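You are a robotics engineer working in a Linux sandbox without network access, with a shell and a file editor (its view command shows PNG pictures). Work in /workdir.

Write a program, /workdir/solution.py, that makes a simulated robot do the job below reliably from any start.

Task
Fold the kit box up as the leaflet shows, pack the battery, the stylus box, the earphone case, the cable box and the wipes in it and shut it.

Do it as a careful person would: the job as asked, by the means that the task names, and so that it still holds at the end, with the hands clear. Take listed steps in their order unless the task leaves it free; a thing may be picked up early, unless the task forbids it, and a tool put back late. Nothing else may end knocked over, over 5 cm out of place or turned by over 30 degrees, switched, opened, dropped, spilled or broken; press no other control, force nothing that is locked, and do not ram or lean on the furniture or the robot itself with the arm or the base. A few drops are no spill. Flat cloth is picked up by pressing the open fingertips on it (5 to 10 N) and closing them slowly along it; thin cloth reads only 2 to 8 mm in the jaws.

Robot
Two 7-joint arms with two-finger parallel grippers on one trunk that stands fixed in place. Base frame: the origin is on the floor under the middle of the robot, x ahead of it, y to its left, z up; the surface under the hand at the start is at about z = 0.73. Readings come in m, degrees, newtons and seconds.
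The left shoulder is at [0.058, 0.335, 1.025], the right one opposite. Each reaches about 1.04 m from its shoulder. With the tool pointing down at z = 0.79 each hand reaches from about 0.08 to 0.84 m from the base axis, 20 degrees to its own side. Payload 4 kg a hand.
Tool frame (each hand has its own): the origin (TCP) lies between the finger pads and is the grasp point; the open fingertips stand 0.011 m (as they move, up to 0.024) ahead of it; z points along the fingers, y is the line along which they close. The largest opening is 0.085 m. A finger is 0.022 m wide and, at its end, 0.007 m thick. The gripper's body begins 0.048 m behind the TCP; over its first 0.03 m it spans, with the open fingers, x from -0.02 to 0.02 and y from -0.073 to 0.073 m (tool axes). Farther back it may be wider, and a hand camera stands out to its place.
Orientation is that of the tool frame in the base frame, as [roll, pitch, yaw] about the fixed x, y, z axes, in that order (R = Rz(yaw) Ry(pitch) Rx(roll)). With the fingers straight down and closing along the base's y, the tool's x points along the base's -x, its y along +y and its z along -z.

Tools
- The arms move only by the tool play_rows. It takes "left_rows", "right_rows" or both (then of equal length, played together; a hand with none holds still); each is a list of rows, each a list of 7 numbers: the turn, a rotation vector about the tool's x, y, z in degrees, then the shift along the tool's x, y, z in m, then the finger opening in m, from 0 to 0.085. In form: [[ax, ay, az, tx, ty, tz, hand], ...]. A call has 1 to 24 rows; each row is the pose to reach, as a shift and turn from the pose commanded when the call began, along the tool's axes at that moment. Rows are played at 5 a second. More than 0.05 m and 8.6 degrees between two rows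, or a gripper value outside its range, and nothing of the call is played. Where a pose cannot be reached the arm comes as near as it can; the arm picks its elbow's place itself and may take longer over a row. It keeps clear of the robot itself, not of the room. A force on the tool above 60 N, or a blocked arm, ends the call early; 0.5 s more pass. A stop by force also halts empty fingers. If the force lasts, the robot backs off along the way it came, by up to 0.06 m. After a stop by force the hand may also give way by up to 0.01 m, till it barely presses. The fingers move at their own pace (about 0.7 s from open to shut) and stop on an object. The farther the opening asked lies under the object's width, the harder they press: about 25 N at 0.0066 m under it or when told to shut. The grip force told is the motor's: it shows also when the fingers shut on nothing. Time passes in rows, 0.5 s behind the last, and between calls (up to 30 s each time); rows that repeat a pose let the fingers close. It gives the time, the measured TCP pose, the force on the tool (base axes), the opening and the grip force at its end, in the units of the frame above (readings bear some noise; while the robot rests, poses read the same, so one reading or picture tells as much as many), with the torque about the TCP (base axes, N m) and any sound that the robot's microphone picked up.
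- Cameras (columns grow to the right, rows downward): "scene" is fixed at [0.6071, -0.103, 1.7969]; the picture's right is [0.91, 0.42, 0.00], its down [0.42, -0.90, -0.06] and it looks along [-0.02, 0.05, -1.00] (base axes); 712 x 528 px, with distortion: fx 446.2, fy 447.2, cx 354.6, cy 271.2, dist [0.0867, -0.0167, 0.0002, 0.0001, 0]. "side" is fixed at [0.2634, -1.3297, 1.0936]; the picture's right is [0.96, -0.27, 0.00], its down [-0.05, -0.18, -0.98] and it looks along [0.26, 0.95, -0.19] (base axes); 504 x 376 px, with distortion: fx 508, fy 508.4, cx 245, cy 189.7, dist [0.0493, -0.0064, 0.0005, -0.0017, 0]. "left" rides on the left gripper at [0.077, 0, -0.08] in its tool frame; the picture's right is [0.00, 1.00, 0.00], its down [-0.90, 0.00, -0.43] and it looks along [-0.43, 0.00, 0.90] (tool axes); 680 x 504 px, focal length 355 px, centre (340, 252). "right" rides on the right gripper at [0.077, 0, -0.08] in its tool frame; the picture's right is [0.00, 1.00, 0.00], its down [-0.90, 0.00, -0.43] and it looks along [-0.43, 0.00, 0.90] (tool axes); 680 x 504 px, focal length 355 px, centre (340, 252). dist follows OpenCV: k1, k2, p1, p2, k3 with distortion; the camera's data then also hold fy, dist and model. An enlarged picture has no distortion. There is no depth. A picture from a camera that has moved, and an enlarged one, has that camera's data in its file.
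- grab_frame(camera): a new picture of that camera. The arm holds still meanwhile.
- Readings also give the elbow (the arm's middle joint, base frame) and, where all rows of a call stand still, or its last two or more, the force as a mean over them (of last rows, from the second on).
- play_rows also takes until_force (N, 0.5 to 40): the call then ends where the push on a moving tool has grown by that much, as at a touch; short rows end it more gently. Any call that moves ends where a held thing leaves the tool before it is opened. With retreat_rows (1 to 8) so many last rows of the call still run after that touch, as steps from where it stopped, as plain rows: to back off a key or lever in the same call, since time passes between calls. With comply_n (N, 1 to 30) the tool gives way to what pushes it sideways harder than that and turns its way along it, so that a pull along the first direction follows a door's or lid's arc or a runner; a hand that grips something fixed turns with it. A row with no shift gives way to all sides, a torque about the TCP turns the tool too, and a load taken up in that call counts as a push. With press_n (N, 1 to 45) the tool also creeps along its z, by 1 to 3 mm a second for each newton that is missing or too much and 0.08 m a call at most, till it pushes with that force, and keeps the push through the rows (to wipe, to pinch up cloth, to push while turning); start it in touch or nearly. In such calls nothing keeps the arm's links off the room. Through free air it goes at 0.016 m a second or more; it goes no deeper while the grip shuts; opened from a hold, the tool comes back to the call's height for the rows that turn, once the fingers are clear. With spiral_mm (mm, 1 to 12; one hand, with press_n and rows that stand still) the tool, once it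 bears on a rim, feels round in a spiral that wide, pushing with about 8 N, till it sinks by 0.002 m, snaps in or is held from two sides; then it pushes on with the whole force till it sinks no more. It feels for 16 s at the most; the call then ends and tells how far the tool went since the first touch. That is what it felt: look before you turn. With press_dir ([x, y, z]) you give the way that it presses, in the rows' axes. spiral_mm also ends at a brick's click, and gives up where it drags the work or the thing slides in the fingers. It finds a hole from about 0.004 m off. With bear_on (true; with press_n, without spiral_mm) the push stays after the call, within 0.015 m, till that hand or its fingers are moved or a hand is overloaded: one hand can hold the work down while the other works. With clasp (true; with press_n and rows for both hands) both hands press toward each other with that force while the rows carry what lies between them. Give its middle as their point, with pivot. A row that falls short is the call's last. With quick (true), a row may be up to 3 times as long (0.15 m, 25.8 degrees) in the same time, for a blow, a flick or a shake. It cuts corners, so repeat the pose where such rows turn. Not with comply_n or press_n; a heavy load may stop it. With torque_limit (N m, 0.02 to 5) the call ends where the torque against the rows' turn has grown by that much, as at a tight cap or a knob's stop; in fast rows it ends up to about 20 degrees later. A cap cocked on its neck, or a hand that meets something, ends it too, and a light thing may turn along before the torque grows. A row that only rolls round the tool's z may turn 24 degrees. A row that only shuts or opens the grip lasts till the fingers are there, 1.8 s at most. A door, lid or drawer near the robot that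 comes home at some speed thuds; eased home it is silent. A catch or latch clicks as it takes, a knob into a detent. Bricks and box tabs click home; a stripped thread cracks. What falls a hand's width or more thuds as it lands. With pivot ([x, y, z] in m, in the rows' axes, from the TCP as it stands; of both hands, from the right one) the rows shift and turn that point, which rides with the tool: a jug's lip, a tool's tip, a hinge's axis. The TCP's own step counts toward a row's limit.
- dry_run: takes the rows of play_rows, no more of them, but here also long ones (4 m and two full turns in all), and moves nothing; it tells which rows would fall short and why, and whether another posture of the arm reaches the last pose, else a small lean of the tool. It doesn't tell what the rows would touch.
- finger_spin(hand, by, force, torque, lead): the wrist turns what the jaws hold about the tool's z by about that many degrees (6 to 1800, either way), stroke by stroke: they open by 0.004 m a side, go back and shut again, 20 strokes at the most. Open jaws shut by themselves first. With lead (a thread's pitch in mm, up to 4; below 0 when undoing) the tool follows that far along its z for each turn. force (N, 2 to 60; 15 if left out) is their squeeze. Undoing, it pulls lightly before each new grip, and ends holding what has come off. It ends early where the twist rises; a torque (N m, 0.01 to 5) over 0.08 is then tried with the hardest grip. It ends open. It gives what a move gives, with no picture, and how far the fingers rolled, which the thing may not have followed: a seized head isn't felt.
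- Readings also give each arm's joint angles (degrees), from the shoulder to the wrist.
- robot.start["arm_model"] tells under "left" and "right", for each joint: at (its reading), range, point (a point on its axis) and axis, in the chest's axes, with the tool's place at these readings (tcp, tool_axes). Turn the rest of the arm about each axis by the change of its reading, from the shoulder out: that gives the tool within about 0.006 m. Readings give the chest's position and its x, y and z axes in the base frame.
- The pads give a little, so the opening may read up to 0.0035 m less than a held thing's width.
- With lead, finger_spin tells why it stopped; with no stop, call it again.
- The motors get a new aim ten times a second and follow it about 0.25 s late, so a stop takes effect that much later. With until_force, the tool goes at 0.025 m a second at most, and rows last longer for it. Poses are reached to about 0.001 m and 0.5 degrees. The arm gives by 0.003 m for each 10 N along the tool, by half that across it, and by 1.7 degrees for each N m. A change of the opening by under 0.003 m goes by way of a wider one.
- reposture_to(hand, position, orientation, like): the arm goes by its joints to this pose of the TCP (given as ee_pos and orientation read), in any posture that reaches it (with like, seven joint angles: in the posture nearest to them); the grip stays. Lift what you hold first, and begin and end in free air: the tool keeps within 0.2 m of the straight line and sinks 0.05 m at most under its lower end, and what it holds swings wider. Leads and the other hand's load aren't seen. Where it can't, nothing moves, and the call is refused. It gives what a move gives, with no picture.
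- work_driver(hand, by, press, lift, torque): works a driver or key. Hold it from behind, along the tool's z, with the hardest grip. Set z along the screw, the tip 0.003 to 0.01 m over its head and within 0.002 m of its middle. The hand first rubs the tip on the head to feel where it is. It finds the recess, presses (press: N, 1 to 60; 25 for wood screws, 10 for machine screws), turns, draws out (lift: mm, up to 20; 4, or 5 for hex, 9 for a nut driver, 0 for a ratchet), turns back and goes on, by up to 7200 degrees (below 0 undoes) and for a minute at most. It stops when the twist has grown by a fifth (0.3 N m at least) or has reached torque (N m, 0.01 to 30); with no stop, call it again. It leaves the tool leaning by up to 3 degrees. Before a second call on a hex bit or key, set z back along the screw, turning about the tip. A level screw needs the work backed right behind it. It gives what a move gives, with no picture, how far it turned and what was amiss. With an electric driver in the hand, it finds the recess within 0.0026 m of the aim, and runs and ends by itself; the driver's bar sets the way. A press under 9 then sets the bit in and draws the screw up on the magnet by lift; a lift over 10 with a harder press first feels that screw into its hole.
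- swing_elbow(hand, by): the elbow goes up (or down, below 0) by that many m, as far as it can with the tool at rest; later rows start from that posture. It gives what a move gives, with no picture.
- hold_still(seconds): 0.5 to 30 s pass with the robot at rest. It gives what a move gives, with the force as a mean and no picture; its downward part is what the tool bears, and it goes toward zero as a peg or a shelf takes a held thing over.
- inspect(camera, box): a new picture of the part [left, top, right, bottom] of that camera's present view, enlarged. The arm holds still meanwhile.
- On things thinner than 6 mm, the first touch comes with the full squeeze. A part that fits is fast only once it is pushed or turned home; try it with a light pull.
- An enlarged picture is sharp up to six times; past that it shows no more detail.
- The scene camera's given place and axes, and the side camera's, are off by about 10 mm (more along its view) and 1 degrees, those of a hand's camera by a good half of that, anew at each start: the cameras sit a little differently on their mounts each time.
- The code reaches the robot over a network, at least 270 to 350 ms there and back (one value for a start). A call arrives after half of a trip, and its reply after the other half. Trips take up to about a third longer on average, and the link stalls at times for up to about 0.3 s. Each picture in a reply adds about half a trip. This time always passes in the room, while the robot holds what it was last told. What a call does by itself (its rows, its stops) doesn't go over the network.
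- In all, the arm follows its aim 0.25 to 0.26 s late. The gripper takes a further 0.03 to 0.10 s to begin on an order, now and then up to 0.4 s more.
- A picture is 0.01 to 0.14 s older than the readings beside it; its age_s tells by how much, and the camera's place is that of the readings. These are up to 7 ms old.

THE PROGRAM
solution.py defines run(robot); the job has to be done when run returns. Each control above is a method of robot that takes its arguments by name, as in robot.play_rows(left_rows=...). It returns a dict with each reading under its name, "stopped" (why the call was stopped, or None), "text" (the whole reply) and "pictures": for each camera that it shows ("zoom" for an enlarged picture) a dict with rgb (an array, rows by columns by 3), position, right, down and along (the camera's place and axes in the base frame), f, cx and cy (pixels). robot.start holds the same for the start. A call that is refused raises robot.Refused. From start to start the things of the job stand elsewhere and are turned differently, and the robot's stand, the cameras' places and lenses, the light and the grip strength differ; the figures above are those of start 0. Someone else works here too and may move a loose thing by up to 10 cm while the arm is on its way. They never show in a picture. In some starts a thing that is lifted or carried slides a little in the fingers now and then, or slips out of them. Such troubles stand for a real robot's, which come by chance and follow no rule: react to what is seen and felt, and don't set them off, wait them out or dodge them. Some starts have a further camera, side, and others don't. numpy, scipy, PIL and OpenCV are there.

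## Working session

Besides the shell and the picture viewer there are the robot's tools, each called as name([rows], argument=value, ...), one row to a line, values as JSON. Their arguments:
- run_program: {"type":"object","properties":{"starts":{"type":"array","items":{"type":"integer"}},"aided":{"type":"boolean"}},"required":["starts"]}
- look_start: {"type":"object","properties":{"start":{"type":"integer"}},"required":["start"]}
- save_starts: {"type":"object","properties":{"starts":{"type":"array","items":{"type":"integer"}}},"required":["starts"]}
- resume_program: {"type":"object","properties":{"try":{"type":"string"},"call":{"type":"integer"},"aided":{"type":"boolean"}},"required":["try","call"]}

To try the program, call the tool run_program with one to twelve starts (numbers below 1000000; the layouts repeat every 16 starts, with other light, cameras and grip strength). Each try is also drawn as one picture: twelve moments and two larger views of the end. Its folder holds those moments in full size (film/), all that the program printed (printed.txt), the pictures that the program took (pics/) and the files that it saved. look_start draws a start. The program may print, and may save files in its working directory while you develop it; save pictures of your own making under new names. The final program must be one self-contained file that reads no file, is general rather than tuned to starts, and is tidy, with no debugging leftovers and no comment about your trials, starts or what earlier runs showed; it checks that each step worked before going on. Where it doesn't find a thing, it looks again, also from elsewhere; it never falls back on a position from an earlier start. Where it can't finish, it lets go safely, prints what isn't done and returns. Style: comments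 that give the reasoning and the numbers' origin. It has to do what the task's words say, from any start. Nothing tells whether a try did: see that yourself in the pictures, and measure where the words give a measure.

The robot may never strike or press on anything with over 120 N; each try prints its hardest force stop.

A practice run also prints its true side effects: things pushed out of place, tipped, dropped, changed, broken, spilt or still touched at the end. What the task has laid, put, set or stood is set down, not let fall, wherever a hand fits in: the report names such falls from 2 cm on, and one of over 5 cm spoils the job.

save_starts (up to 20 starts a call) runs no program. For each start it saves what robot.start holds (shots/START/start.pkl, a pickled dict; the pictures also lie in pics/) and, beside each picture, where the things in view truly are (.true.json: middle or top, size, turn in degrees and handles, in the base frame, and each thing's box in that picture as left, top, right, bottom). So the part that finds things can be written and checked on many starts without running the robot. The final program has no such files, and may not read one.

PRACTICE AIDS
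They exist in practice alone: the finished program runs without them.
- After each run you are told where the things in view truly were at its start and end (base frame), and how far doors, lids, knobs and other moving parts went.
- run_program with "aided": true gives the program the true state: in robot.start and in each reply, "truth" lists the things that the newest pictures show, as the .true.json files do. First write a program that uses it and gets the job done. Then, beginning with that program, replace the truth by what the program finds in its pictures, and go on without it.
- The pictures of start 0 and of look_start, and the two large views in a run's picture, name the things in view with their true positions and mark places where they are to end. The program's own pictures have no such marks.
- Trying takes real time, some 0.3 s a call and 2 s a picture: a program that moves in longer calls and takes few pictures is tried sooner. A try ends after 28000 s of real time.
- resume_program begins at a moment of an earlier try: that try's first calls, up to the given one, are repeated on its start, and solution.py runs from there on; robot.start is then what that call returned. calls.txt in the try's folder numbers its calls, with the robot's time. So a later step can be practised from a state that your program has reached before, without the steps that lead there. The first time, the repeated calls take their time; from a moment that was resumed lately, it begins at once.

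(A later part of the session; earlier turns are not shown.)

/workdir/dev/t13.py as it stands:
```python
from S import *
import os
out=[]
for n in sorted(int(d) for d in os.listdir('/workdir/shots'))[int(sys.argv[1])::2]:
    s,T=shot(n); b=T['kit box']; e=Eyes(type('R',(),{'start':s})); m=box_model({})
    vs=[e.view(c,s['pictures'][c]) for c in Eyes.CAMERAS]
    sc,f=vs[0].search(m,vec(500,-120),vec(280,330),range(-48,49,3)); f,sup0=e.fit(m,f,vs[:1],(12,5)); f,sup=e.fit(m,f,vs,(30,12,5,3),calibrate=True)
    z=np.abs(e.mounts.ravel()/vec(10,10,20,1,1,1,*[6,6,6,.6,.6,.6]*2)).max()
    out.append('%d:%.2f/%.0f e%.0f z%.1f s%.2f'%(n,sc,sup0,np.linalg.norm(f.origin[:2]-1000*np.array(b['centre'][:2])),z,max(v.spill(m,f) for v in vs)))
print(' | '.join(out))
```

run_program(starts=[18,19,20,21,23,25,30,31], aided=true)

```text
start 18: the program ran to its end; ended at 650 s after 364 calls; force stops 0; side effects: none; picture: runs/038_start18/film.png
truly, at the start (base frame, m): kit box middle [0.407, -0.14, 0.731], turned -155.0 degrees; battery middle [0.31, 0.117, 0.739], turned -88.0 degrees; kit box inside top [0.408, -0.142, 0.733], turned -155.0 degrees; stylus box middle [0.223, 0.148, 0.738], turned -166.0 degrees; earphone case middle [0.438, 0.104, 0.739], turned -79.0 degrees; cable box middle [0.442, 0.207, 0.739], turned 49.0 degrees; wipes middle [0.531, 0.131, 0.738], turned -159.0 degrees; castor body middle [0.424, 0.367, 0.757], turned -90.0 degrees; kit box left back ear middle [0.575, -0.171, 0.731], turned to 0.0 degrees (shut 90.0, open 0.0); kit box back wall middle [0.449, -0.23, 0.731], turned to 0.0 degrees (shut 90.0, open 0.0); body rest middle [0.43, 0.368, 0.745], turned -90.0 degrees; kit box left side middle [0.533, -0.082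, 0.731], turned to 0.0 degrees (shut 90.0, open 0.0); kit box left lid wing middle [0.607, -0.264, 0.731], turned to 0.0 degrees (shut 90.0, open 0.0); kit box lid middle [0.488, -0.316, 0.731], turned to 0.0 degrees (shut 90.0, open 0.0); kit box left front ear middle [0.491, 0.011, 0.731], turned to 0.0 degrees (shut 90.0, open 0.0); leaflet middle [0.712, 0.032, 0.863], turned -89.0 degrees
truly, at the end (base frame, m): kit box middle [0.445, -0.124, 0.731], turned -179.0 degrees; battery middle [0.396, -0.162, 0.742], turned -88.0 degrees; kit box inside top [0.445, -0.126, 0.733], turned -179.0 degrees; stylus box middle [0.497, -0.167, 0.741], turned 92.0 degrees; earphone case middle [0.38, -0.098, 0.742], turned 2.0 degrees; cable box middle [0.507, -0.106, 0.742], turned 2.0 degrees; wipes middle [0.442, -0.103, 0.741], turned -178.0 degrees; kit box wall top middle [0.443, -0.051, 0.776], turned to 93.2 degrees (shut 90.0, open 0.0); kit box front wall middle [0.443, -0.047, 0.754], turned to 89.4 degrees (shut 90.0, open 0.0); kit box inner wall middle [0.443, -0.055, 0.754], turned to 85.9 degrees (shut 90.0, open 0.0); kit box lid flap middle [0.444, -0.059, 0.752], turned to 86.0 degrees (shut 90.0, open 0.0); kit box right front ear middle [0.355, -0.053, 0.754], turned to 89.6 degrees (shut 90.0, open 0.0); kit box left front ear middle [0.531, -0.049, 0.754], turned to 89.6 degrees (shut 90.0, open 0.0); kit box lid middle [0.445, -0.13, 0.774], turned to 93.8 degrees (shut 90.0, open 0.0); kit box back wall middle [0.447, -0.201, 0.754], turned to 88.5 degrees (shut 90.0, open 0.0); kit box right lid wing middle [0.335, -0.131, 0.756], turned to 95.3 degrees (shut 90.0, open 0.0)
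truly, parts that move: kit box left back ear turns from 90 (shut) to 0 (open) degrees: 0 at the start, -29.9 to 172 on the way, 91.9 at the end; kit box back wall turns from 90 (shut) to 0 (open) degrees: 0 at the start, -0.7 to 90.9 on the way, 88.5 at the end; kit box left side turns from 90 (shut) to 0 (open) degrees: 0 at the start, 0 to 147.8 on the way, 89.6 at the end; kit box left lid wing turns from 90 (shut) to 0 (open) degrees: 0 at the start, 0 to 172 on the way, 96 at the end; kit box lid turns from 90 (shut) to 0 (open) degrees: 0 at the start, -2.5 to 93.8 on the way, 93.8 at the end; kit box left front ear turns from 90 (shut) to 0 (open) degrees: 0 at the start, -29.9 to 172 on the way, 89.6 at the end; kit box right back ear turns from 90 (shut) to 0 (open) degrees: 0 at the start, -26.3 to 172 on the way, 98.3 at the end; kit box right lid wing turns from 90 (shut) to 0 (open) degrees: 0 at the start, 0 to 172 on the way, 95.3 at the end

start 19: the program ran to its end; ended at 143 s after 75 calls; force stops 0; side effects: none; picture: runs/038_start19/film.png
truly, at the start (base frame, m): kit box middle [0.402, -0.209, 0.731], turned -166.0 degrees; battery middle [0.549, 0.173, 0.739], turned -103.0 degrees; kit box inside top [0.402, -0.211, 0.733], turned -166.0 degrees; stylus box middle [0.253, 0.014, 0.738], turned -166.0 degrees; earphone case middle [0.331, 0.02, 0.739], turned 11.0 degrees; cable box middle [0.418, 0.169, 0.739], turned -90.0 degrees; wipes middle [0.529, 0.039, 0.738], turned 27.0 degrees; castor body middle [0.424, 0.267, 0.757], turned -90.0 degrees; body rest middle [0.43, 0.268, 0.745], turned -90.0 degrees; kit box left back ear middle [0.561, -0.271, 0.731], turned to 0.0 degrees (shut 90.0, open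 0.0); kit box back wall middle [0.426, -0.306, 0.731], turned to -0.0 degrees (shut 90.0, open 0.0); kit box left lid wing middle [0.575, -0.368, 0.731], turned to 0.0 degrees (shut 90.0, open 0.0); kit box lid middle [0.449, -0.397, 0.731], turned to 0.0 degrees (shut 90.0, open 0.0); grey castor wheel middle [0.283, 0.208, 0.739], turned -90.0 degrees; kit box left side middle [0.537, -0.175, 0.731], turned to 0.0 degrees (shut 90.0, open 0.0); grey castor wheel middle [0.283, 0.292, 0.739], turned -90.0 degrees
truly, at the end (base frame, m): kit box middle [0.402, -0.208, 0.732], turned -166.0 degrees; battery middle [0.549, 0.173, 0.739], turned -103.0 degrees; kit box inside top [0.402, -0.21, 0.733], turned -166.0 degrees; stylus box middle [0.253, 0.014, 0.738], turned -166.0 degrees; earphone case middle [0.331, 0.02, 0.739], turned 11.0 degrees; cable box middle [0.418, 0.169, 0.739], turned -90.0 degrees; wipes middle [0.529, 0.039, 0.738], turned 27.0 degrees; kit box right side middle [0.267, -0.242, 0.732], turned to 0.1 degrees (shut 90.0, open 0.0); kit box right back ear middle [0.291, -0.338, 0.732], turned to 0.0 degrees (shut 90.0, open 0.0); kit box left side middle [0.537, -0.174, 0.732], turned to 0.1 degrees (shut 90.0, open 0.0); kit box front wall middle [0.377, -0.112, 0.732], turned to 0.0 degrees (shut 90.0, open 0.0); kit box right front ear middle [0.242, -0.144, 0.732], turned to -0.0 degrees (shut 90.0, open 0.0); kit box back wall middle [0.426, -0.304, 0.732], turned to -0.0 degrees (shut 90.0, open 0.0); kit box wall top middle [0.371, -0.087, 0.732], turned to -0.0 degrees (shut 90.0, open 0.0); kit box left front ear middle [0.511, -0.075, 0.732], turned to 0.0 degrees (shut 90.0, open 0.0); kit box left back ear middle [0.561, -0.269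, 0.732], turned to 0.1 degrees (shut 90.0, open 0.0)
truly, parts that move: kit box left back ear turns from 90 (shut) to 0 (open) degrees: 0 at the start, 0 to 0.1 on the way, 0.1 at the end; kit box back wall turns from 90 (shut) to 0 (open) degrees: -0 at the start, -0 to 0.1 on the way, -0 at the end; kit box left lid wing turns from 90 (shut) to 0 (open) degrees: 0 at the start, 0 to 0 on the way, 0 at the end; kit box lid turns from 90 (shut) to 0 (open) degrees: 0 at the start, 0 to 0 on the way, 0 at the end; kit box left side turns from 90 (shut) to 0 (open) degrees: 0 at the start, 0 to 0.1 on the way, 0.1 at the end; kit box right side turns from 90 (shut) to 0 (open) degrees: 0 at the start, 0 to 6.1 on the way, 0.1 at the end; kit box front wall turns from 90 (shut) to 0 (open) degrees: -0 at the start, -0 to -0 on the way, 0 at the end; kit box right back ear turns from 90 (shut) to 0 (open) degrees: 0 at the start, 0 to 0 on the way, 0 at the end

start 20: the program ran to its end; ended at 394 s after 199 calls; force stops 0; side effects: none; picture: runs/038_start20/film.png
truly, at the start (base frame, m): kit box middle [0.476, -0.128, 0.731], turned -178.0 degrees; battery middle [0.321, 0.09, 0.739], turned -101.0 degrees; kit box inside top [0.476, -0.129, 0.733], turned -178.0 degrees; stylus box middle [0.264, 0.197, 0.738], turned 5.0 degrees; earphone case middle [0.513, 0.198, 0.739], turned -53.0 degrees; cable box middle [0.487, 0.112, 0.739], turned 155.0 degrees; wipes middle [0.584, 0.116, 0.738], turned 141.0 degrees; castor body middle [0.474, 0.318, 0.757], turned -90.0 degrees; body rest middle [0.48, 0.318, 0.745], turned -90.0 degrees; kit box front wall middle [0.472, -0.028, 0.731], turned to -0.0 degrees (shut 90.0,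 open 0.0); kit box wall top middle [0.471, -0.003, 0.731], turned to -0.0 degrees (shut 90.0, open 0.0); castor stem middle [0.333, 0.415, 0.758], turned -90.0 degrees; kit box inner wall middle [0.47, 0.023, 0.731], turned to 0.0 degrees (shut 90.0, open 0.0); castor axle middle [0.351, 0.496, 0.771], turned -90.0 degrees; kit box right side middle [0.337, -0.132, 0.731], turned to 0.0 degrees (shut 90.0, open 0.0); kit box right front ear middle [0.333, -0.031, 0.731], turned to -0.0 degrees (shut 90.0, open 0.0)
truly, at the end (base frame, m): kit box middle [0.492, -0.076, 0.732], turned -180.0 degrees; battery middle [0.321, 0.09, 0.739], turned -101.0 degrees; kit box inside top [0.492, -0.078, 0.733], turned -180.0 degrees; stylus box middle [0.264, 0.197, 0.738], turned 5.0 degrees; earphone case middle [0.513, 0.198, 0.739], turned -53.0 degrees; cable box middle [0.487, 0.112, 0.739], turned 155.0 degrees; wipes middle [0.584, 0.116, 0.738], turned 141.0 degrees; kit box left lid wing middle [0.603, -0.272, 0.749], turned to 95.9 degrees (shut 90.0, open 0.0); kit box right lid wing middle [0.364, -0.273, 0.732], turned to 0.3 degrees (shut 90.0, open 0.0); kit box left back ear middle [0.584, -0.147, 0.755], turned to 94.2 degrees (shut 90.0, open 0.0); kit box lid middle [0.493, -0.27, 0.731], turned to 0.0 degrees (shut 90.0, open 0.0); kit box back wall middle [0.492, -0.176, 0.732], turned to -0.0 degrees (shut 90.0, open 0.0); kit box right back ear middle [0.4, -0.145, 0.755], turned to 101.0 degrees (shut 90.0, open 0.0); kit box lid flap middle [0.493, -0.359, 0.732], turned to 0.2 degrees (shut 90.0, open 0.0); kit box left side middle [0.609, -0.076, 0.754], turned to 88.7 degrees (shut 90.0, open 0.0); kit box right side middle [0.375, -0.077, 0.754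], turned to 88.7 degrees (shut 90.0, open 0.0)
truly, parts that move: kit box front wall turns from 90 (shut) to 0 (open) degrees: -0 at the start, -0.1 to 91.1 on the way, 89.5 at the end; kit box wall top turns from 90 (shut) to 0 (open) degrees: -0 at the start, -0 to 81.7 on the way, 77.9 at the end; kit box inner wall turns from 90 (shut) to 0 (open) degrees: 0 at the start, -0.8 to 126.8 on the way, 101 at the end; kit box right side turns from 90 (shut) to 0 (open) degrees: 0 at the start, 0 to 147.4 on the way, 88.7 at the end; kit box right front ear turns from 90 (shut) to 0 (open) degrees: -0 at the start, -28.5 to 172 on the way, 89.6 at the end; kit box right back ear turns from 90 (shut) to 0 (open) degrees: 0 at the start, -28.5 to 172 on the way, 101 at the end; kit box back wall turns from 90 (shut) to 0 (open) degrees: -0 at the start, -0.2 to 1.2 on the way, -0 at the end; kit box right lid wing turns from 90 (shut) to 0 (open) degrees: 0 at the start, 0 to 6.3 on the way, 0.3 at the end

start 21: the program ran to its end; ended at 441 s after 225 calls; force stops 0; side effects: none; picture: runs/038_start21/film.png
truly, at the start (base frame, m): kit box middle [0.458, -0.152, 0.731], turned -156.0 degrees; battery middle [0.457, 0.101, 0.739], turned -179.0 degrees; kit box inside top [0.458, -0.153, 0.733], turned -156.0 degrees; stylus box middle [0.35, 0.128, 0.738], turned -120.0 degrees; earphone case middle [0.618, 0.138, 0.739], turned 122.0 degrees; cable box middle [0.539, 0.171, 0.739], turned -169.0 degrees; wipes middle [0.463, 0.225, 0.738], turned -110.0 degrees; castor body middle [0.524, 0.318, 0.757], turned -90.0 degrees; body rest middle [0.53, 0.318, 0.745], turned -90.0 degrees; kit box front wall middle [0.417,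 -0.061, 0.731], turned to -0.0 degrees (shut 90.0, open 0.0); kit box wall top middle [0.406, -0.038, 0.731], turned to -0.0 degrees (shut 90.0, open 0.0); kit box inner wall middle [0.396, -0.014, 0.731], turned to 0.0 degrees (shut 90.0, open 0.0); castor stem middle [0.383, 0.415, 0.758], turned -90.0 degrees; grey castor wheel middle [0.383, 0.342, 0.739], turned -90.0 degrees; kit box left front ear middle [0.542, -0.002, 0.731], turned to -0.0 degrees (shut 90.0, open 0.0); grey castor wheel middle [0.383, 0.258, 0.739], turned -90.0 degrees
truly, at the end (base frame, m): kit box middle [0.472, -0.125, 0.732], turned -180.0 degrees; battery middle [0.457, 0.101, 0.739], turned -179.0 degrees; kit box inside top [0.472, -0.127, 0.733], turned -180.0 degrees; stylus box middle [0.35, 0.128, 0.738], turned -120.0 degrees; earphone case middle [0.618, 0.138, 0.739], turned 122.0 degrees; cable box middle [0.539, 0.171, 0.739], turned -169.0 degrees; wipes middle [0.463, 0.225, 0.738], turned -110.0 degrees; kit box left lid wing middle [0.583, -0.321, 0.749], turned to 95.9 degrees (shut 90.0, open 0.0); kit box right lid wing middle [0.344, -0.322, 0.732], turned to 0.4 degrees (shut 90.0, open 0.0); kit box left back ear middle [0.565, -0.193, 0.755], turned to 100.8 degrees (shut 90.0, open 0.0); kit box lid middle [0.473, -0.318, 0.732], turned to -0.0 degrees (shut 90.0, open 0.0); kit box back wall middle [0.473, -0.224, 0.732], turned to -0.0 degrees (shut 90.0, open 0.0); kit box right back ear middle [0.381, -0.198, 0.755], turned to 92.5 degrees (shut 90.0, open 0.0); kit box lid flap middle [0.473, -0.408, 0.732], turned to 0.2 degrees (shut 90.0, open 0.0); kit box left side middle [0.589, -0.125, 0.754], turned to 88.7 degrees (shut 90.0, open 0.0); kit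 box right side middle [0.355, -0.125, 0.754], turned to 88.7 degrees (shut 90.0, open 0.0)
truly, parts that move: kit box front wall turns from 90 (shut) to 0 (open) degrees: -0 at the start, -0.1 to 91 on the way, 89.5 at the end; kit box wall top turns from 90 (shut) to 0 (open) degrees: -0 at the start, -0.2 to 81.5 on the way, 79.5 at the end; kit box inner wall turns from 90 (shut) to 0 (open) degrees: 0 at the start, -0.3 to 126.2 on the way, 99.4 at the end; kit box left front ear turns from 90 (shut) to 0 (open) degrees: -0 at the start, -25.3 to 172 on the way, 89.6 at the end; kit box right back ear turns from 90 (shut) to 0 (open) degrees: 0 at the start, -28 to 172 on the way, 92.5 at the end; kit box right side turns from 90 (shut) to 0 (open) degrees: 0 at the start, 0 to 147.1 on the way, 88.7 at the end; kit box back wall turns from 90 (shut) to 0 (open) degrees: -0 at the start, -0.2 to 0.9 on the way, -0 at the end; kit box right lid wing turns from 90 (shut) to 0 (open) degrees: 0 at the start, 0 to 11.3 on the way, 0.4 at the end

start 23: the program ran to its end; ended at 419 s after 212 calls; force stops 1, the hardest at 61 N; side effects: none; picture: runs/038_start23/film.png
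truly, at the start (base frame, m): kit box middle [0.423, -0.123, 0.731], turned 175.0 degrees; battery middle [0.353, 0.128, 0.739], turned -79.0 degrees; kit box inside top [0.422, -0.125, 0.733], turned 175.0 degrees; stylus box middle [0.347, 0.208, 0.738], turned -82.0 degrees; earphone case middle [0.479, 0.169, 0.739], turned 175.0 degrees; cable box middle [0.476, 0.266, 0.739], turned 133.0 degrees; wipes middle [0.605, 0.241, 0.738], turned -160.0 degrees; castor body middle [0.474, 0.368, 0.757], turned -90.0 degrees; body rest middle [0.48, 0.368, 0.745], turned -90.0 degrees; grey castor wheel middle [0.333, 0.392, 0.739], turned -90.0 degrees; kit box left side middle [0.561, -0.134, 0.731], turned to 0.0 degrees (shut 90.0, open 0.0); grey castor wheel middle [0.333, 0.308, 0.739], turned -90.0 degrees; castor stem middle [0.333, 0.465, 0.758], turned -90.0 degrees; kit box left back ear middle [0.553, -0.232, 0.731], turned to 0.0 degrees (shut 90.0, open 0.0); kit box left front ear middle [0.569, -0.033, 0.731], turned to -0.0 degrees (shut 90.0, open 0.0); kit box back wall middle [0.415, -0.222, 0.731], turned to -0.0 degrees (shut 90.0, open 0.0)
truly, at the end (base frame, m): kit box middle [0.413, -0.173, 0.732], turned 176.0 degrees; battery middle [0.353, 0.128, 0.739], turned -79.0 degrees; kit box inside top [0.413, -0.175, 0.733], turned 176.0 degrees; stylus box middle [0.347, 0.208, 0.738], turned -82.0 degrees; earphone case middle [0.479, 0.169, 0.739], turned 175.0 degrees; cable box middle [0.476, 0.266, 0.739], turned 133.0 degrees; wipes middle [0.605, 0.241, 0.738], turned -160.0 degrees; kit box inner wall middle [0.423, -0.05, 0.766], turned to 73.5 degrees (shut 90.0, open 0.0); kit box right front ear middle [0.326, -0.087,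 0.759], turned to 77.7 degrees (shut 90.0, open 0.0); kit box wall top middle [0.423, -0.05, 0.743], turned to 12.5 degrees (shut 90.0, open 0.0); kit box front wall middle [0.421, -0.075, 0.737], turned to 13.1 degrees (shut 90.0, open 0.0); kit box right back ear middle [0.312, -0.236, 0.758], turned to 95.9 degrees (shut 90.0, open 0.0); kit box left back ear middle [0.501, -0.254, 0.757], turned to 88.1 degrees (shut 90.0, open 0.0); kit box left front ear middle [0.509, -0.109, 0.758], turned to 93.1 degrees (shut 90.0, open 0.0); kit box left side middle [0.532, -0.182, 0.754], turned to 82.6 degrees (shut 90.0, open 0.0); kit box right side middle [0.293, -0.164, 0.754], turned to 79.3 degrees (shut 90.0, open 0.0)
truly, parts that move: kit box left side turns from 90 (shut) to 0 (open) degrees: 0 at the start, 0 to 147.2 on the way, 82.6 at the end; kit box left back ear turns from 90 (shut) to 0 (open) degrees: 0 at the start, -28 to 172 on the way, 88.1 at the end; kit box left front ear turns from 90 (shut) to 0 (open) degrees: -0 at the start, -28 to 172 on the way, 93.1 at the end; kit box back wall turns from 90 (shut) to 0 (open) degrees: -0 at the start, -2.7 to 4.6 on the way, 0.1 at the end; kit box lid turns from 90 (shut) to 0 (open) degrees: 0 at the start, -0.3 to 0 on the way, -0.1 at the end; kit box right back ear turns from 90 (shut) to 0 (open) degrees: 0 at the start, -28.2 to 172 on the way, 95.9 at the end; kit box right lid wing turns from 90 (shut) to 0 (open) degrees: 0 at the start, 0 to 0 on the way, 0 at the end; kit box front wall turns from 90 (shut) to 0 (open) degrees: -0 at the start, -0.2 to 92.4 on the way, 13.1 at the end

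start 25: the program ran to its end; ended at 628 s after 333 calls; force stops 0; side effects: none; picture: runs/038_start25/film.png
truly, at the start (base frame, m): kit box middle [0.531, -0.107, 0.731], turned 176.0 degrees; battery middle [0.468, 0.135, 0.739], turned -92.0 degrees; kit box inside top [0.531, -0.109, 0.733], turned 176.0 degrees; stylus box middle [0.417, 0.204, 0.738], turned -93.0 degrees; earphone case middle [0.603, 0.152, 0.739], turned -146.0 degrees; cable box middle [0.536, 0.283, 0.739], turned -73.0 degrees; wipes middle [0.727, 0.13, 0.738], turned 111.0 degrees; grey castor wheel middle [0.433, 0.308, 0.739], turned -90.0 degrees; castor body middle [0.574, 0.367, 0.757], turned -90.0 degrees; body rest middle [0.58, 0.368, 0.745], turned -90.0 degrees; grey castor wheel middle [0.433, 0.392, 0.739], turned -90.0 degrees; kit box inner wall middle [0.541, 0.043, 0.731], turned to 0.0 degrees (shut 90.0, open 0.0); kit box right side middle [0.392, -0.098, 0.731], turned to 0.0 degrees (shut 90.0, open 0.0); castor stem middle [0.433, 0.465, 0.758], turned -90.0 degrees; kit box wall top middle [0.539, 0.018, 0.731], turned to -0.0 degrees (shut 90.0, open 0.0); kit box right back ear middle [0.385, -0.196, 0.731], turned to 0.0 degrees (shut 90.0, open 0.0)
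truly, at the end (base frame, m): kit box middle [0.53, -0.064, 0.731], turned -179.0 degrees; battery middle [0.477, -0.098, 0.742], turned -89.0 degrees; kit box inside top [0.53, -0.065, 0.733], turned -179.0 degrees; stylus box middle [0.578, -0.104, 0.741], turned -89.0 degrees; earphone case middle [0.465, -0.038, 0.742], turned -179.0 degrees; cable box middle [0.593, -0.044, 0.742], turned 1.0 degrees; wipes middle [0.531, -0.04, 0.741], turned -180.0 degrees; kit box wall top middle [0.528, 0.01, 0.777], turned to 77.9 degrees (shut 90.0, open 0.0); kit box front wall middle [0.528, 0.013, 0.754], turned to 89.5 degrees (shut 90.0, open 0.0); kit box inner wall middle [0.528, 0.006, 0.756], turned to 101.0 degrees (shut 90.0, open 0.0); kit box lid flap middle [0.528, 0.002, 0.752], turned to 85.7 degrees (shut 90.0, open 0.0); kit box right front ear middle [0.44, 0.007, 0.754], turned to 89.6 degrees (shut 90.0, open 0.0); kit box left front ear middle [0.616, 0.012, 0.754], turned to 89.6 degrees (shut 90.0, open 0.0); kit box lid middle [0.53, -0.07, 0.773], turned to 94.2 degrees (shut 90.0, open 0.0); kit box right lid wing middle [0.419, -0.071, 0.756], turned to 95.5 degrees (shut 90.0, open 0.0); kit box back wall middle [0.532, -0.141, 0.754], turned to 88.3 degrees (shut 90.0, open 0.0)
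truly, parts that move: kit box inner wall turns from 90 (shut) to 0 (open) degrees: 0 at the start, -6.7 to 128.7 on the way, 101 at the end; kit box right side turns from 90 (shut) to 0 (open) degrees: 0 at the start, 0 to 146.6 on the way, 88.6 at the end; kit box wall top turns from 90 (shut) to 0 (open) degrees: -0 at the start, -0 to 80.2 on the way, 77.9 at the end; kit box right back ear turns from 90 (shut) to 0 (open) degrees: 0 at the start, -27.4 to 172 on the way, 93.8 at the end; kit box right front ear turns from 90 (shut) to 0 (open) degrees: -0 at the start, -27.4 to 172 on the way, 89.6 at the end; kit box back wall turns from 90 (shut) to 0 (open) degrees: -0 at the start, -0.1 to 90.8 on the way, 88.3 at the end; kit box right lid wing turns from 90 (shut) to 0 (open) degrees: 0 at the start, 0 to 172 on the way, 95.5 at the end; kit box lid turns from 90 (shut) to 0 (open) degrees: 0 at the start, -2.6 to 94.2 on the way, 94.2 at the end

start 30: the program ran to its end; ended at 576 s after 305 calls; force stops 0; side effects: none; picture: runs/038_start30/film.png
truly, at the start (base frame, m): kit box middle [0.559, -0.154, 0.731], turned 180.0 degrees; battery middle [0.463, 0.057, 0.739], turned -98.0 degrees; kit box inside top [0.559, -0.156, 0.733], turned 180.0 degrees; stylus box middle [0.47, 0.138, 0.738], turned 87.0 degrees; earphone case middle [0.596, 0.108, 0.739], turned -3.0 degrees; cable box middle [0.676, 0.085, 0.739], turned -88.0 degrees; wipes middle [0.719, 0.019, 0.738], turned -96.0 degrees; grey castor wheel middle [0.483, 0.208, 0.739], turned -90.0 degrees; grey castor wheel middle [0.483, 0.292, 0.739], turned -90.0 degrees; castor body middle [0.624, 0.268, 0.757], turned -90.0 degrees; kit box right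 back ear middle [0.419, -0.253, 0.731], turned to 0.0 degrees (shut 90.0, open 0.0); castor stem middle [0.483, 0.365, 0.758], turned -90.0 degrees; kit box back wall middle [0.558, -0.253, 0.731], turned to -0.0 degrees (shut 90.0, open 0.0); kit box right lid wing middle [0.429, -0.35, 0.731], turned to 0.0 degrees (shut 90.0, open 0.0); body rest middle [0.63, 0.268, 0.745], turned -90.0 degrees; kit box right side middle [0.419, -0.154, 0.731], turned to 0.0 degrees (shut 90.0, open 0.0)
truly, at the end (base frame, m): kit box middle [0.578, -0.109, 0.731], turned -179.0 degrees; battery middle [0.526, -0.138, 0.742], turned -89.0 degrees; kit box inside top [0.578, -0.11, 0.733], turned -179.0 degrees; stylus box middle [0.631, -0.147, 0.741], turned 92.0 degrees; earphone case middle [0.515, -0.083, 0.742], turned 1.0 degrees; cable box middle [0.643, -0.09, 0.742], turned -178.0 degrees; wipes middle [0.578, -0.081, 0.741], turned 1.0 degrees; kit box wall top middle [0.577, -0.035, 0.777], turned to 77.1 degrees (shut 90.0, open 0.0); kit box front wall middle [0.577, -0.032, 0.754], turned to 89.5 degrees (shut 90.0, open 0.0); kit box inner wall middle [0.577, -0.039, 0.756], turned to 101.7 degrees (shut 90.0, open 0.0); kit box lid flap middle [0.577, -0.043, 0.752], turned to 86.0 degrees (shut 90.0, open 0.0); kit box left front ear middle [0.665, -0.033, 0.754], turned to 89.6 degrees (shut 90.0, open 0.0); kit box right front ear middle [0.489, -0.037, 0.754], turned to 89.6 degrees (shut 90.0, open 0.0); kit box lid middle [0.579, -0.115, 0.773], turned to 94.0 degrees (shut 90.0, open 0.0); kit box left lid wing middle [0.689, -0.11, 0.756], turned to 95.8 degrees (shut 90.0, open 0.0); kit box back wall middle [0.58, -0.186, 0.754], turned to 88.6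 degrees (shut 90.0, open 0.0)
truly, parts that move: kit box right back ear turns from 90 (shut) to 0 (open) degrees: 0 at the start, -21.4 to 172 on the way, 92.9 at the end; kit box back wall turns from 90 (shut) to 0 (open) degrees: -0 at the start, -0.5 to 91 on the way, 88.6 at the end; kit box right lid wing turns from 90 (shut) to 0 (open) degrees: 0 at the start, 0 to 172 on the way, 95.7 at the end; kit box right side turns from 90 (shut) to 0 (open) degrees: 0 at the start, 0 to 144.5 on the way, 88.6 at the end; kit box lid turns from 90 (shut) to 0 (open) degrees: 0 at the start, -2.5 to 94 on the way, 94 at the end; kit box front wall turns from 90 (shut) to 0 (open) degrees: -0 at the start, -0.1 to 91.7 on the way, 89.5 at the end; kit box wall top turns from 90 (shut) to 0 (open) degrees: -0 at the start, -0 to 80.6 on the way, 77.1 at the end; kit box inner wall turns from 90 (shut) to 0 (open) degrees: 0 at the start, -7.6 to 126.3 on the way, 101.7 at the end

start 31: the program ran to its end; ended at 570 s after 301 calls; force stops 0; side effects: none; picture: runs/038_start31/film.png
truly, at the start (base frame, m): kit box middle [0.46, -0.09, 0.731], turned -163.0 degrees; battery middle [0.413, 0.182, 0.739], turned 10.0 degrees; kit box inside top [0.46, -0.092, 0.733], turned -163.0 degrees; stylus box middle [0.34, 0.17, 0.738], turned -162.0 degrees; earphone case middle [0.495, 0.182, 0.739], turned -103.0 degrees; cable box middle [0.587, 0.225, 0.739], turned 173.0 degrees; wipes middle [0.611, 0.13, 0.738], turned -71.0 degrees; kit box back wall middle [0.488, -0.185, 0.731], turned to -0.0 degrees (shut 90.0, open 0.0); kit box left back ear middle [0.621, -0.145, 0.731], turned to 0.0 degrees (shut 90.0, open 0.0); kit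 box left side middle [0.593, -0.05, 0.731], turned to 0.0 degrees (shut 90.0, open 0.0); castor body middle [0.524, 0.368, 0.757], turned -90.0 degrees; kit box lid middle [0.515, -0.275, 0.731], turned to 0.0 degrees (shut 90.0, open 0.0); kit box front wall middle [0.431, 0.005, 0.731], turned to -0.0 degrees (shut 90.0, open 0.0); kit box left lid wing middle [0.64, -0.241, 0.731], turned to 0.0 degrees (shut 90.0, open 0.0); grey castor wheel middle [0.383, 0.308, 0.739], turned -90.0 degrees; kit box left front ear middle [0.564, 0.047, 0.731], turned to -0.0 degrees (shut 90.0, open 0.0)
truly, at the end (base frame, m): kit box middle [0.479, -0.056, 0.731], turned -178.0 degrees; battery middle [0.425, -0.094, 0.742], turned 91.0 degrees; kit box inside top [0.479, -0.058, 0.733], turned -178.0 degrees; stylus box middle [0.526, -0.099, 0.741], turned -89.0 degrees; earphone case middle [0.412, -0.038, 0.742], turned -178.0 degrees; cable box middle [0.543, -0.04, 0.742], turned -178.0 degrees; wipes middle [0.478, -0.033, 0.741], turned 2.0 degrees; kit box wall top middle [0.477, 0.017, 0.777], turned to 78.2 degrees (shut 90.0, open 0.0); kit box front wall middle [0.477, 0.02, 0.754], turned to 89.5 degrees (shut 90.0, open 0.0); kit box inner wall middle [0.477, 0.013, 0.756], turned to 100.7 degrees (shut 90.0, open 0.0); kit box lid flap middle [0.477, 0.009, 0.752], turned to 85.7 degrees (shut 90.0, open 0.0); kit box left front ear middle [0.565, 0.02, 0.754], turned to 89.6 degrees (shut 90.0, open 0.0); kit box right front ear middle [0.389, 0.014, 0.754], turned to 89.6 degrees (shut 90.0, open 0.0); kit box lid middle [0.479, -0.063, 0.773], turned to 94.2 degrees (shut 90.0, open 0.0); kit box back wall middle [0.481, -0.134, 0.754], turned to 88.3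 degrees (shut 90.0, open 0.0); kit box left lid wing middle [0.589, -0.057, 0.756], turned to 95.8 degrees (shut 90.0, open 0.0)
truly, parts that move: kit box back wall turns from 90 (shut) to 0 (open) degrees: -0 at the start, -0.9 to 90.9 on the way, 88.3 at the end; kit box left back ear turns from 90 (shut) to 0 (open) degrees: 0 at the start, -27.3 to 172 on the way, 96.6 at the end; kit box left side turns from 90 (shut) to 0 (open) degrees: 0 at the start, 0 to 146.8 on the way, 88.7 at the end; kit box lid turns from 90 (shut) to 0 (open) degrees: 0 at the start, -2.5 to 94.2 on the way, 94.2 at the end; kit box front wall turns from 90 (shut) to 0 (open) degrees: -0 at the start, -0.1 to 92.3 on the way, 89.5 at the end; kit box left lid wing turns from 90 (shut) to 0 (open) degrees: 0 at the start, 0 to 172 on the way, 95.8 at the end; kit box left front ear turns from 90 (shut) to 0 (open) degrees: -0 at the start, -27.3 to 172 on the way, 89.6 at the end; kit box right back ear turns from 90 (shut) to 0 (open) degrees: 0 at the start, -27 to 172 on the way, 95 at the end
```

```bash
cd /workdir; L(){ sed -E 's/ [A-Z]+=-?0\b//g' runs/038_start$1/log.txt | cut -c1-130; }; L 19 | grep -E '^(pin|half|edge|arc|STOP|SHORT)' | head -14; echo; L 20 | sed -n '/ wing /,$p' | grep -E '^(pin|half|edge|arc|STOP|SHORT)' | head -12; echo; L 21 | sed -n '/ wing /,$p' | grep -E '^(pin|half|edge|arc|STOP|SHORT)' | head -16; echo; L 23 | sed -n '/^== raise the front/,$p' | head -42
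```

```text
pin l [40.1  0.3  2.4] F [ 1.1 -0.1 15.2] w0.0  t38
half r [-168.1   -0.7   -0.4] F [-7.8 -0.3 14.8] w0.0  t42
edge r [-165.8   -0.9    4. ] F [-16.7   2.4   0.4] w0.0  t43
pin l [39.5 -0.3  2.4] F [ 0.1 -0.8 17.9] w0.0  t56
half r [-168.5    0.4   -0.5] F [-8.2  0.7 14. ] w0.0  t60
edge r [-165.1    0.4    3.8] F [-15.4   0.1   0.5] w0.0  t61
pin l [40.5 -0.4  2.4] F [ 2.1  0.7 16.3] w0.0  t86
half r [-168.    -0.8   -0.5] F [-7.9 -0.  13.3] w0.0  t90
edge r [-165.1   -0.9    2.7] F [-15.8   2.   -0.4] w0.0  t92
pin l [39.1 -1.   2.4] F [-0.1  0.3 18.6] w0.0  t116
half r [-167.5   -0.3   -0.5] F [-8.4  1.1 14.3] w0.0  t120
edge r [-165.1   -0.5    2.8] F [-16.9   0.9  -0.4] w0.0  t122

pin l [  46.8 -180.2    2.4] F [ 1.1 -1.  12.9] w0.1  t295
half r [-156.  -202.4   -0.2] F [-7.  -0.3 12.5] w0.0  t299
edge r [-152.8 -203.1    2.3] F [-13.    1.6   0.6] w0.0  t300
pin l [  46.3 -180.     2.4] F [ 0.6 -1.1 14.3] w0.1  t313
half r [-158.  -201.3   -0.1] F [-7.6  1.1 14.3] w0.0  t317
edge r [-153.  -201.7    3.5] F [-13.5  -1.   -0.1] w0.0  t319
pin l [  45.  -179.2    2.5] F [-1.1  1.5 13.5] w0.1  t341
half r [-155.2 -202.4   -0.3] F [-7.6 -0.5 12.7] w0.0  t344
edge r [-153.1 -203.4    2.7] F [-13.4   1.1  -1. ] w0.0  t346
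pin l [  45.1 -178.6    2.3] F [-1.7  2.5 13.6] w0.1  t369
half r [-155.2 -200.8   -0.3] F [-4.7  0.3 13. ] w0.0  t373
edge r [-152.2 -202.4    3. ] F [-14.2  -0.6  -1.4] w0.0  t375

pin l [  45.3 -179.7    2.4] F [-0.7 -1.4 17.5] w0.0  t338
half r [-157.  -200.2   -0.2] F [-10.1   1.7  18.7] w0.2  t342
edge r [-151.3 -199.8    6.2] F [-11.5  -1.1  -1.4] w0.2  t343
pin l [  44.2 -181.1    2.4] F [-0.2 -0.  15.3] w0.0  t357
half r [-159.2 -200.4   -0.3] F [-10.9  -0.2  20.3] w0.2  t361
edge r [-151.7 -201.2    7. ] F [-11.3   1.7  -1.4] w0.2  t363
pin l [  45.5 -179.8    2.1] F [-0.4  0.2 17. ] w0.0  t386
half r [-158.2 -201.    -0.2] F [-8.9 -0.4 15.6] w0.2  t390
edge r [-151.9 -201.     4. ] F [-12.9   2.1   0.5] w0.2  t392
pin l [  43.9 -176.7    2.3] F [-3.6  3.  19.8] w0.0  t415
half r [-157.8 -199.9   -0.4] F [-8.5 -0.8 15.8] w0.2  t419
edge r [-152.3 -200.5    4. ] F [-12.5   2.2   0.4] w0.2  t421

== raise the front wall t224
  # measure 364.00 0.00 0.72 -0.66 -0.14
     measured err [0.3 0. ] 0.0 at [ 410. -117.] -4.3
  # measure 378.62 0.00 0.18 0.04 -0.00
     measured err [ 0.1 -0. ] 0.0 at [ 410. -117.] -4.3
pin r [ -1.1 -50.    2.2] F [ 1.   0.7 27.5] w0.0  t240
half l [ -0.8 177.3  -0.4] F [ 0.1  9.7 13.5] w0.2  t244
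edge l [ -0.8 175.4  -0.1] F [-1.7 19.9  1.2] w0.2  t246
arc l [ -0.9 156.4  38.7] F [2.6 9.8 6.6] w0.2  t249
crease l [  0.4 116.4  30. ] F [0.9 6.  2.3] w0.2  t255
  # stands 0.00
pinch l [  0.8 130.8  18.1] F [1.4 3.9 0.5] w2.6  t261
up l [ 0.3 75.4 68.9] F [ 0.8  6.6 -2.9] w2.6  t264
    up BW=2 FW=92 IW=-3 LBE=92 LFE=104 RBE=101 RFE=104 RS=81 err [-0.  3.] -0.5
== roll and lock the front wall t266
over l [-66.   69.7  39.5] F [ 0.8 -0.1  5.9] w36.4  t272
half l [-65.8  64.6  33.6] F [ 0.9  4.  18.7] w34.7  t274
most l [-65.9  69.8  32.2] F [-1.2  3.  26. ] w22.2  t276
shut l [-65.8  71.1  31.4] F [-1.4  2.9 18.6] w19.3  t278
    rolled FW=90 IW=125 LBE=92 RBE=101 RFE=90 RS=86 WT=23 err [0. 3.] -0.5
flat r [65.3 71.4  7.6] F [-0.3 -2.8 -0.5] w9.0  t289
    l [-67.7  71.4  27.3] F [-1.1  4.  10.7] w8.8  t289
    flat FW=91 IW=123 LBE=92 LFE=90 LS=88 RBE=101 RFE=90 RS=88 WT=56 err [-1. -2.] 0.3
both r [64.8 72.8  7.4] F [-0.4 -0.9  0.8] w9.0  t293
    l [-65.3  72.9  14.2] F [0.5 1.5 1.4] w9.3  t293
    both FW=91 IW=122 LBE=92 LFE=90 LS=88 RBE=101 RFE=90 RS=88 WT=57 err [-2. -1.] 0.0
on r [63.8 70.5 47.9] F [-1.8 -1.5 22.3] w0.0  t300
top r [64.  71.1 47.2] F [-2.7 -3.6 53.6] w0.0  t302
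    l [-65.4  73.2  13.7] F [ 0.5  0.  12.6] w9.3  t302
top r [64.  70.8 47. ] F [-2.7 -2.  58.3] w0.0  t304
    l [-65.3  73.1  13.6] F [-1.6  2.4  9.3] w9.3  t304
STOP stopped in row 2 (right hand): the force on the tool passed its limit at 61 N (the readings are from after the stop); the com
top r [65.  71.  47.8] F [-1.6 -2.3  5.5] w0.0 stopped in row 2 (right hand): t305
    l [-64.3  73.7  13.5] F [ 0.3  1.8 -0.1] w9.3 stopped in row 2 (right hand): t305
    locked FW=90 IW=118 LBE=92 LFE=90 LS=88 RBE=101 RFE=90 RS=88 WT=62 err [-1.  0.] 0.0
pin r [ -0.  -50.3   2.1] F [ 2.5  0.5 28.1] w0.0  t312
over l [-67.   72.5  43.5] F [-1.7  4.6 17.4] w36.7  t320
half l [-67.1  72.1  41.7] F [-3.7 18.4 41.4] w33.9  t322
most l [-67.2  76.5  41.8] F [-7.2 17.  50.7] w26.0  t324
shut l [-67.1  76.6  41.9] F [-7.9 17.  44.8] w26.0  t325
    rolled FW=44 IW=66 LBE=92 LS=90 RBE=101 RFE=96 RS=90 WT=59 err [-1.  1.] 0.0
flat r [66.1 70.7 19.2] F [-4.2 -8.7 21.6] w25.3  t337
```

```bash
cd /workdir; L(){ sed -E 's/ [A-Z]+=-?0\b//g' runs/038_start$1/log.txt | cut -c1-130; }; for n in 18 20 21 23 25 30 31; do echo "$n: $(L $n | grep -E '^(half|edge|arc) r' | grep ' r .-1' | awk '{gsub(/[\[\]]/," "); printf "%s(%s,%s) F(%s,%s) ", substr($1,1,1), $3,$5,$7,$9}' | cut -c1-520)"; done; cat runs/038_start*/joints.txt | grep bend | awk '{print $2, int($3), $4, $9,$10,$11,$12}' | sort | uniq -c | sort -k3,3n | tail -22
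```

```text
18: h(-169.,-0.5) F(-6.7,11.1) e(-165.5,1.9) F(-14.6,0.5) h(-167.8,-0.6) F(-6.1,11.) e(-165.2,1.6) F(-13.7,0.4) a(-148.4,36.9) F(-9.5,5.2) h(-158.,-0.5) F(-7.2,10.8) e(-153.3,1.7) F(-10.5,0.3) h(-156.5,-0.5) F(-3.7,7.6) e(-152.4,1.1) F(-12.3,-1.2) a(-141.9,27.2) F(-11.2,6.2) 
20: h(-166.7,-0.3) F(-7.4,13.) e(-165.,0.7) F(-15.1,-0.4) a(-149.,36.2) F(-9.7,7.4) h(-156.,-0.2) F(-7.,12.5) e(-152.8,2.3) F(-13.,0.6) h(-158.,-0.1) F(-7.6,14.3) e(-153.,3.5) F(-13.5,-0.1) h(-155.2,-0.3) F(-7.6,12.7) e(-153.1,2.7) F(-13.4,-1.) h(-155.2,-0.3) F(-4.7,13.) e(-152.2,3.) F(-14.2,-1.4) 
21: h(-169.6,-0.1) F(-9.5,18.9) e(-165.1,4.4) F(-15.2,0.6) h(-166.9,-0.3) F(-6.9,11.5) e(-165.6,1.6) F(-14.5,-0.5) h(-166.9,-0.1) F(-6.6,11.) e(-165.3,1.3) F(-15.6,-0.1) a(-149.2,35.5) F(-10.9,7.1) h(-157.,-0.2) F(-10.1,18.7) e(-151.3,6.2) F(-11.5,-1.4) h(-159.2,-0.3) F(-10.9,20.3) e(-151.7,7.) F(-11.3,-1.4) h(-158.2,-0.2) F(-8.9,15.6) e(-151.9,4.) F(-12.9,0.5) h(-157.8,-0.4) F(-8.5,15.8) e(-152.3,4.) F(-12.5,0.4) 
23: h(-168.1,-0.3) F(-8.9,15.5) e(-166.1,2.1) F(-16.6,0.1) h(-168.4,-0.2) F(-8.5,15.4) e(-166.,2.2) F(-15.7,-0.3) h(-169.2,-0.2) F(-10.,17.8) e(-165.9,3.5) F(-14.7,0.3) h(-168.1,-0.2) F(-8.1,14.2) e(-166.1,1.4) F(-16.7,0.5) a(-148.1,37.1) F(-7.4,5.4) 
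25: h(-167.7,-0.1) F(-9.9,13.7) e(-166.,0.3) F(-14.6,-0.1) a(-146.9,37.7) F(-9.4,7.2) h(-155.9,-0.3) F(-8.2,15.) e(-153.5,2.8) F(-12.8,-1.1) h(-154.6,-0.2) F(-6.8,12.9) e(-152.,2.4) F(-12.9,0.6) h(-153.7,-0.3) F(-5.1,9.4) e(-152.2,0.9) F(-12.1,0.3) a(-142.5,27.3) F(-10.4,5.) 
30: h(-168.4,-0.2) F(-9.6,11.5) e(-167.6,-0.3) F(-13.7,3.1) a(-145.7,38.2) F(-8.7,7.6) h(-155.8,-0.2) F(-7.9,14.3) e(-152.9,0.7) F(-14.3,0.1) a(-142.,28.5) F(-7.5,3.7) 
31: h(-167.8,-0.3) F(-8.2,12.9) e(-165.6,1.5) F(-16.3,-0.2) a(-148.4,36.7) F(-9.1,5.8) h(-155.1,-0.2) F(-4.7,8.8) e(-153.,1.1) F(-14.3,0.2) a(-142.8,26.7) F(-11.7,6.5) 
      2 right 27 None    
     12 left 27 None    
     63 left 28 None    
      1 right 29 None    
      9 left 29 None    
      1 left 30 None    
      3 right 30 None    
      2 right 32 None    
      1 right 34 stopped hand): the force on
      3 right 34 None    
      1 right 35 None    
      1 right 36 None    
      1 right 38 None    
      2 right 41 None    
```

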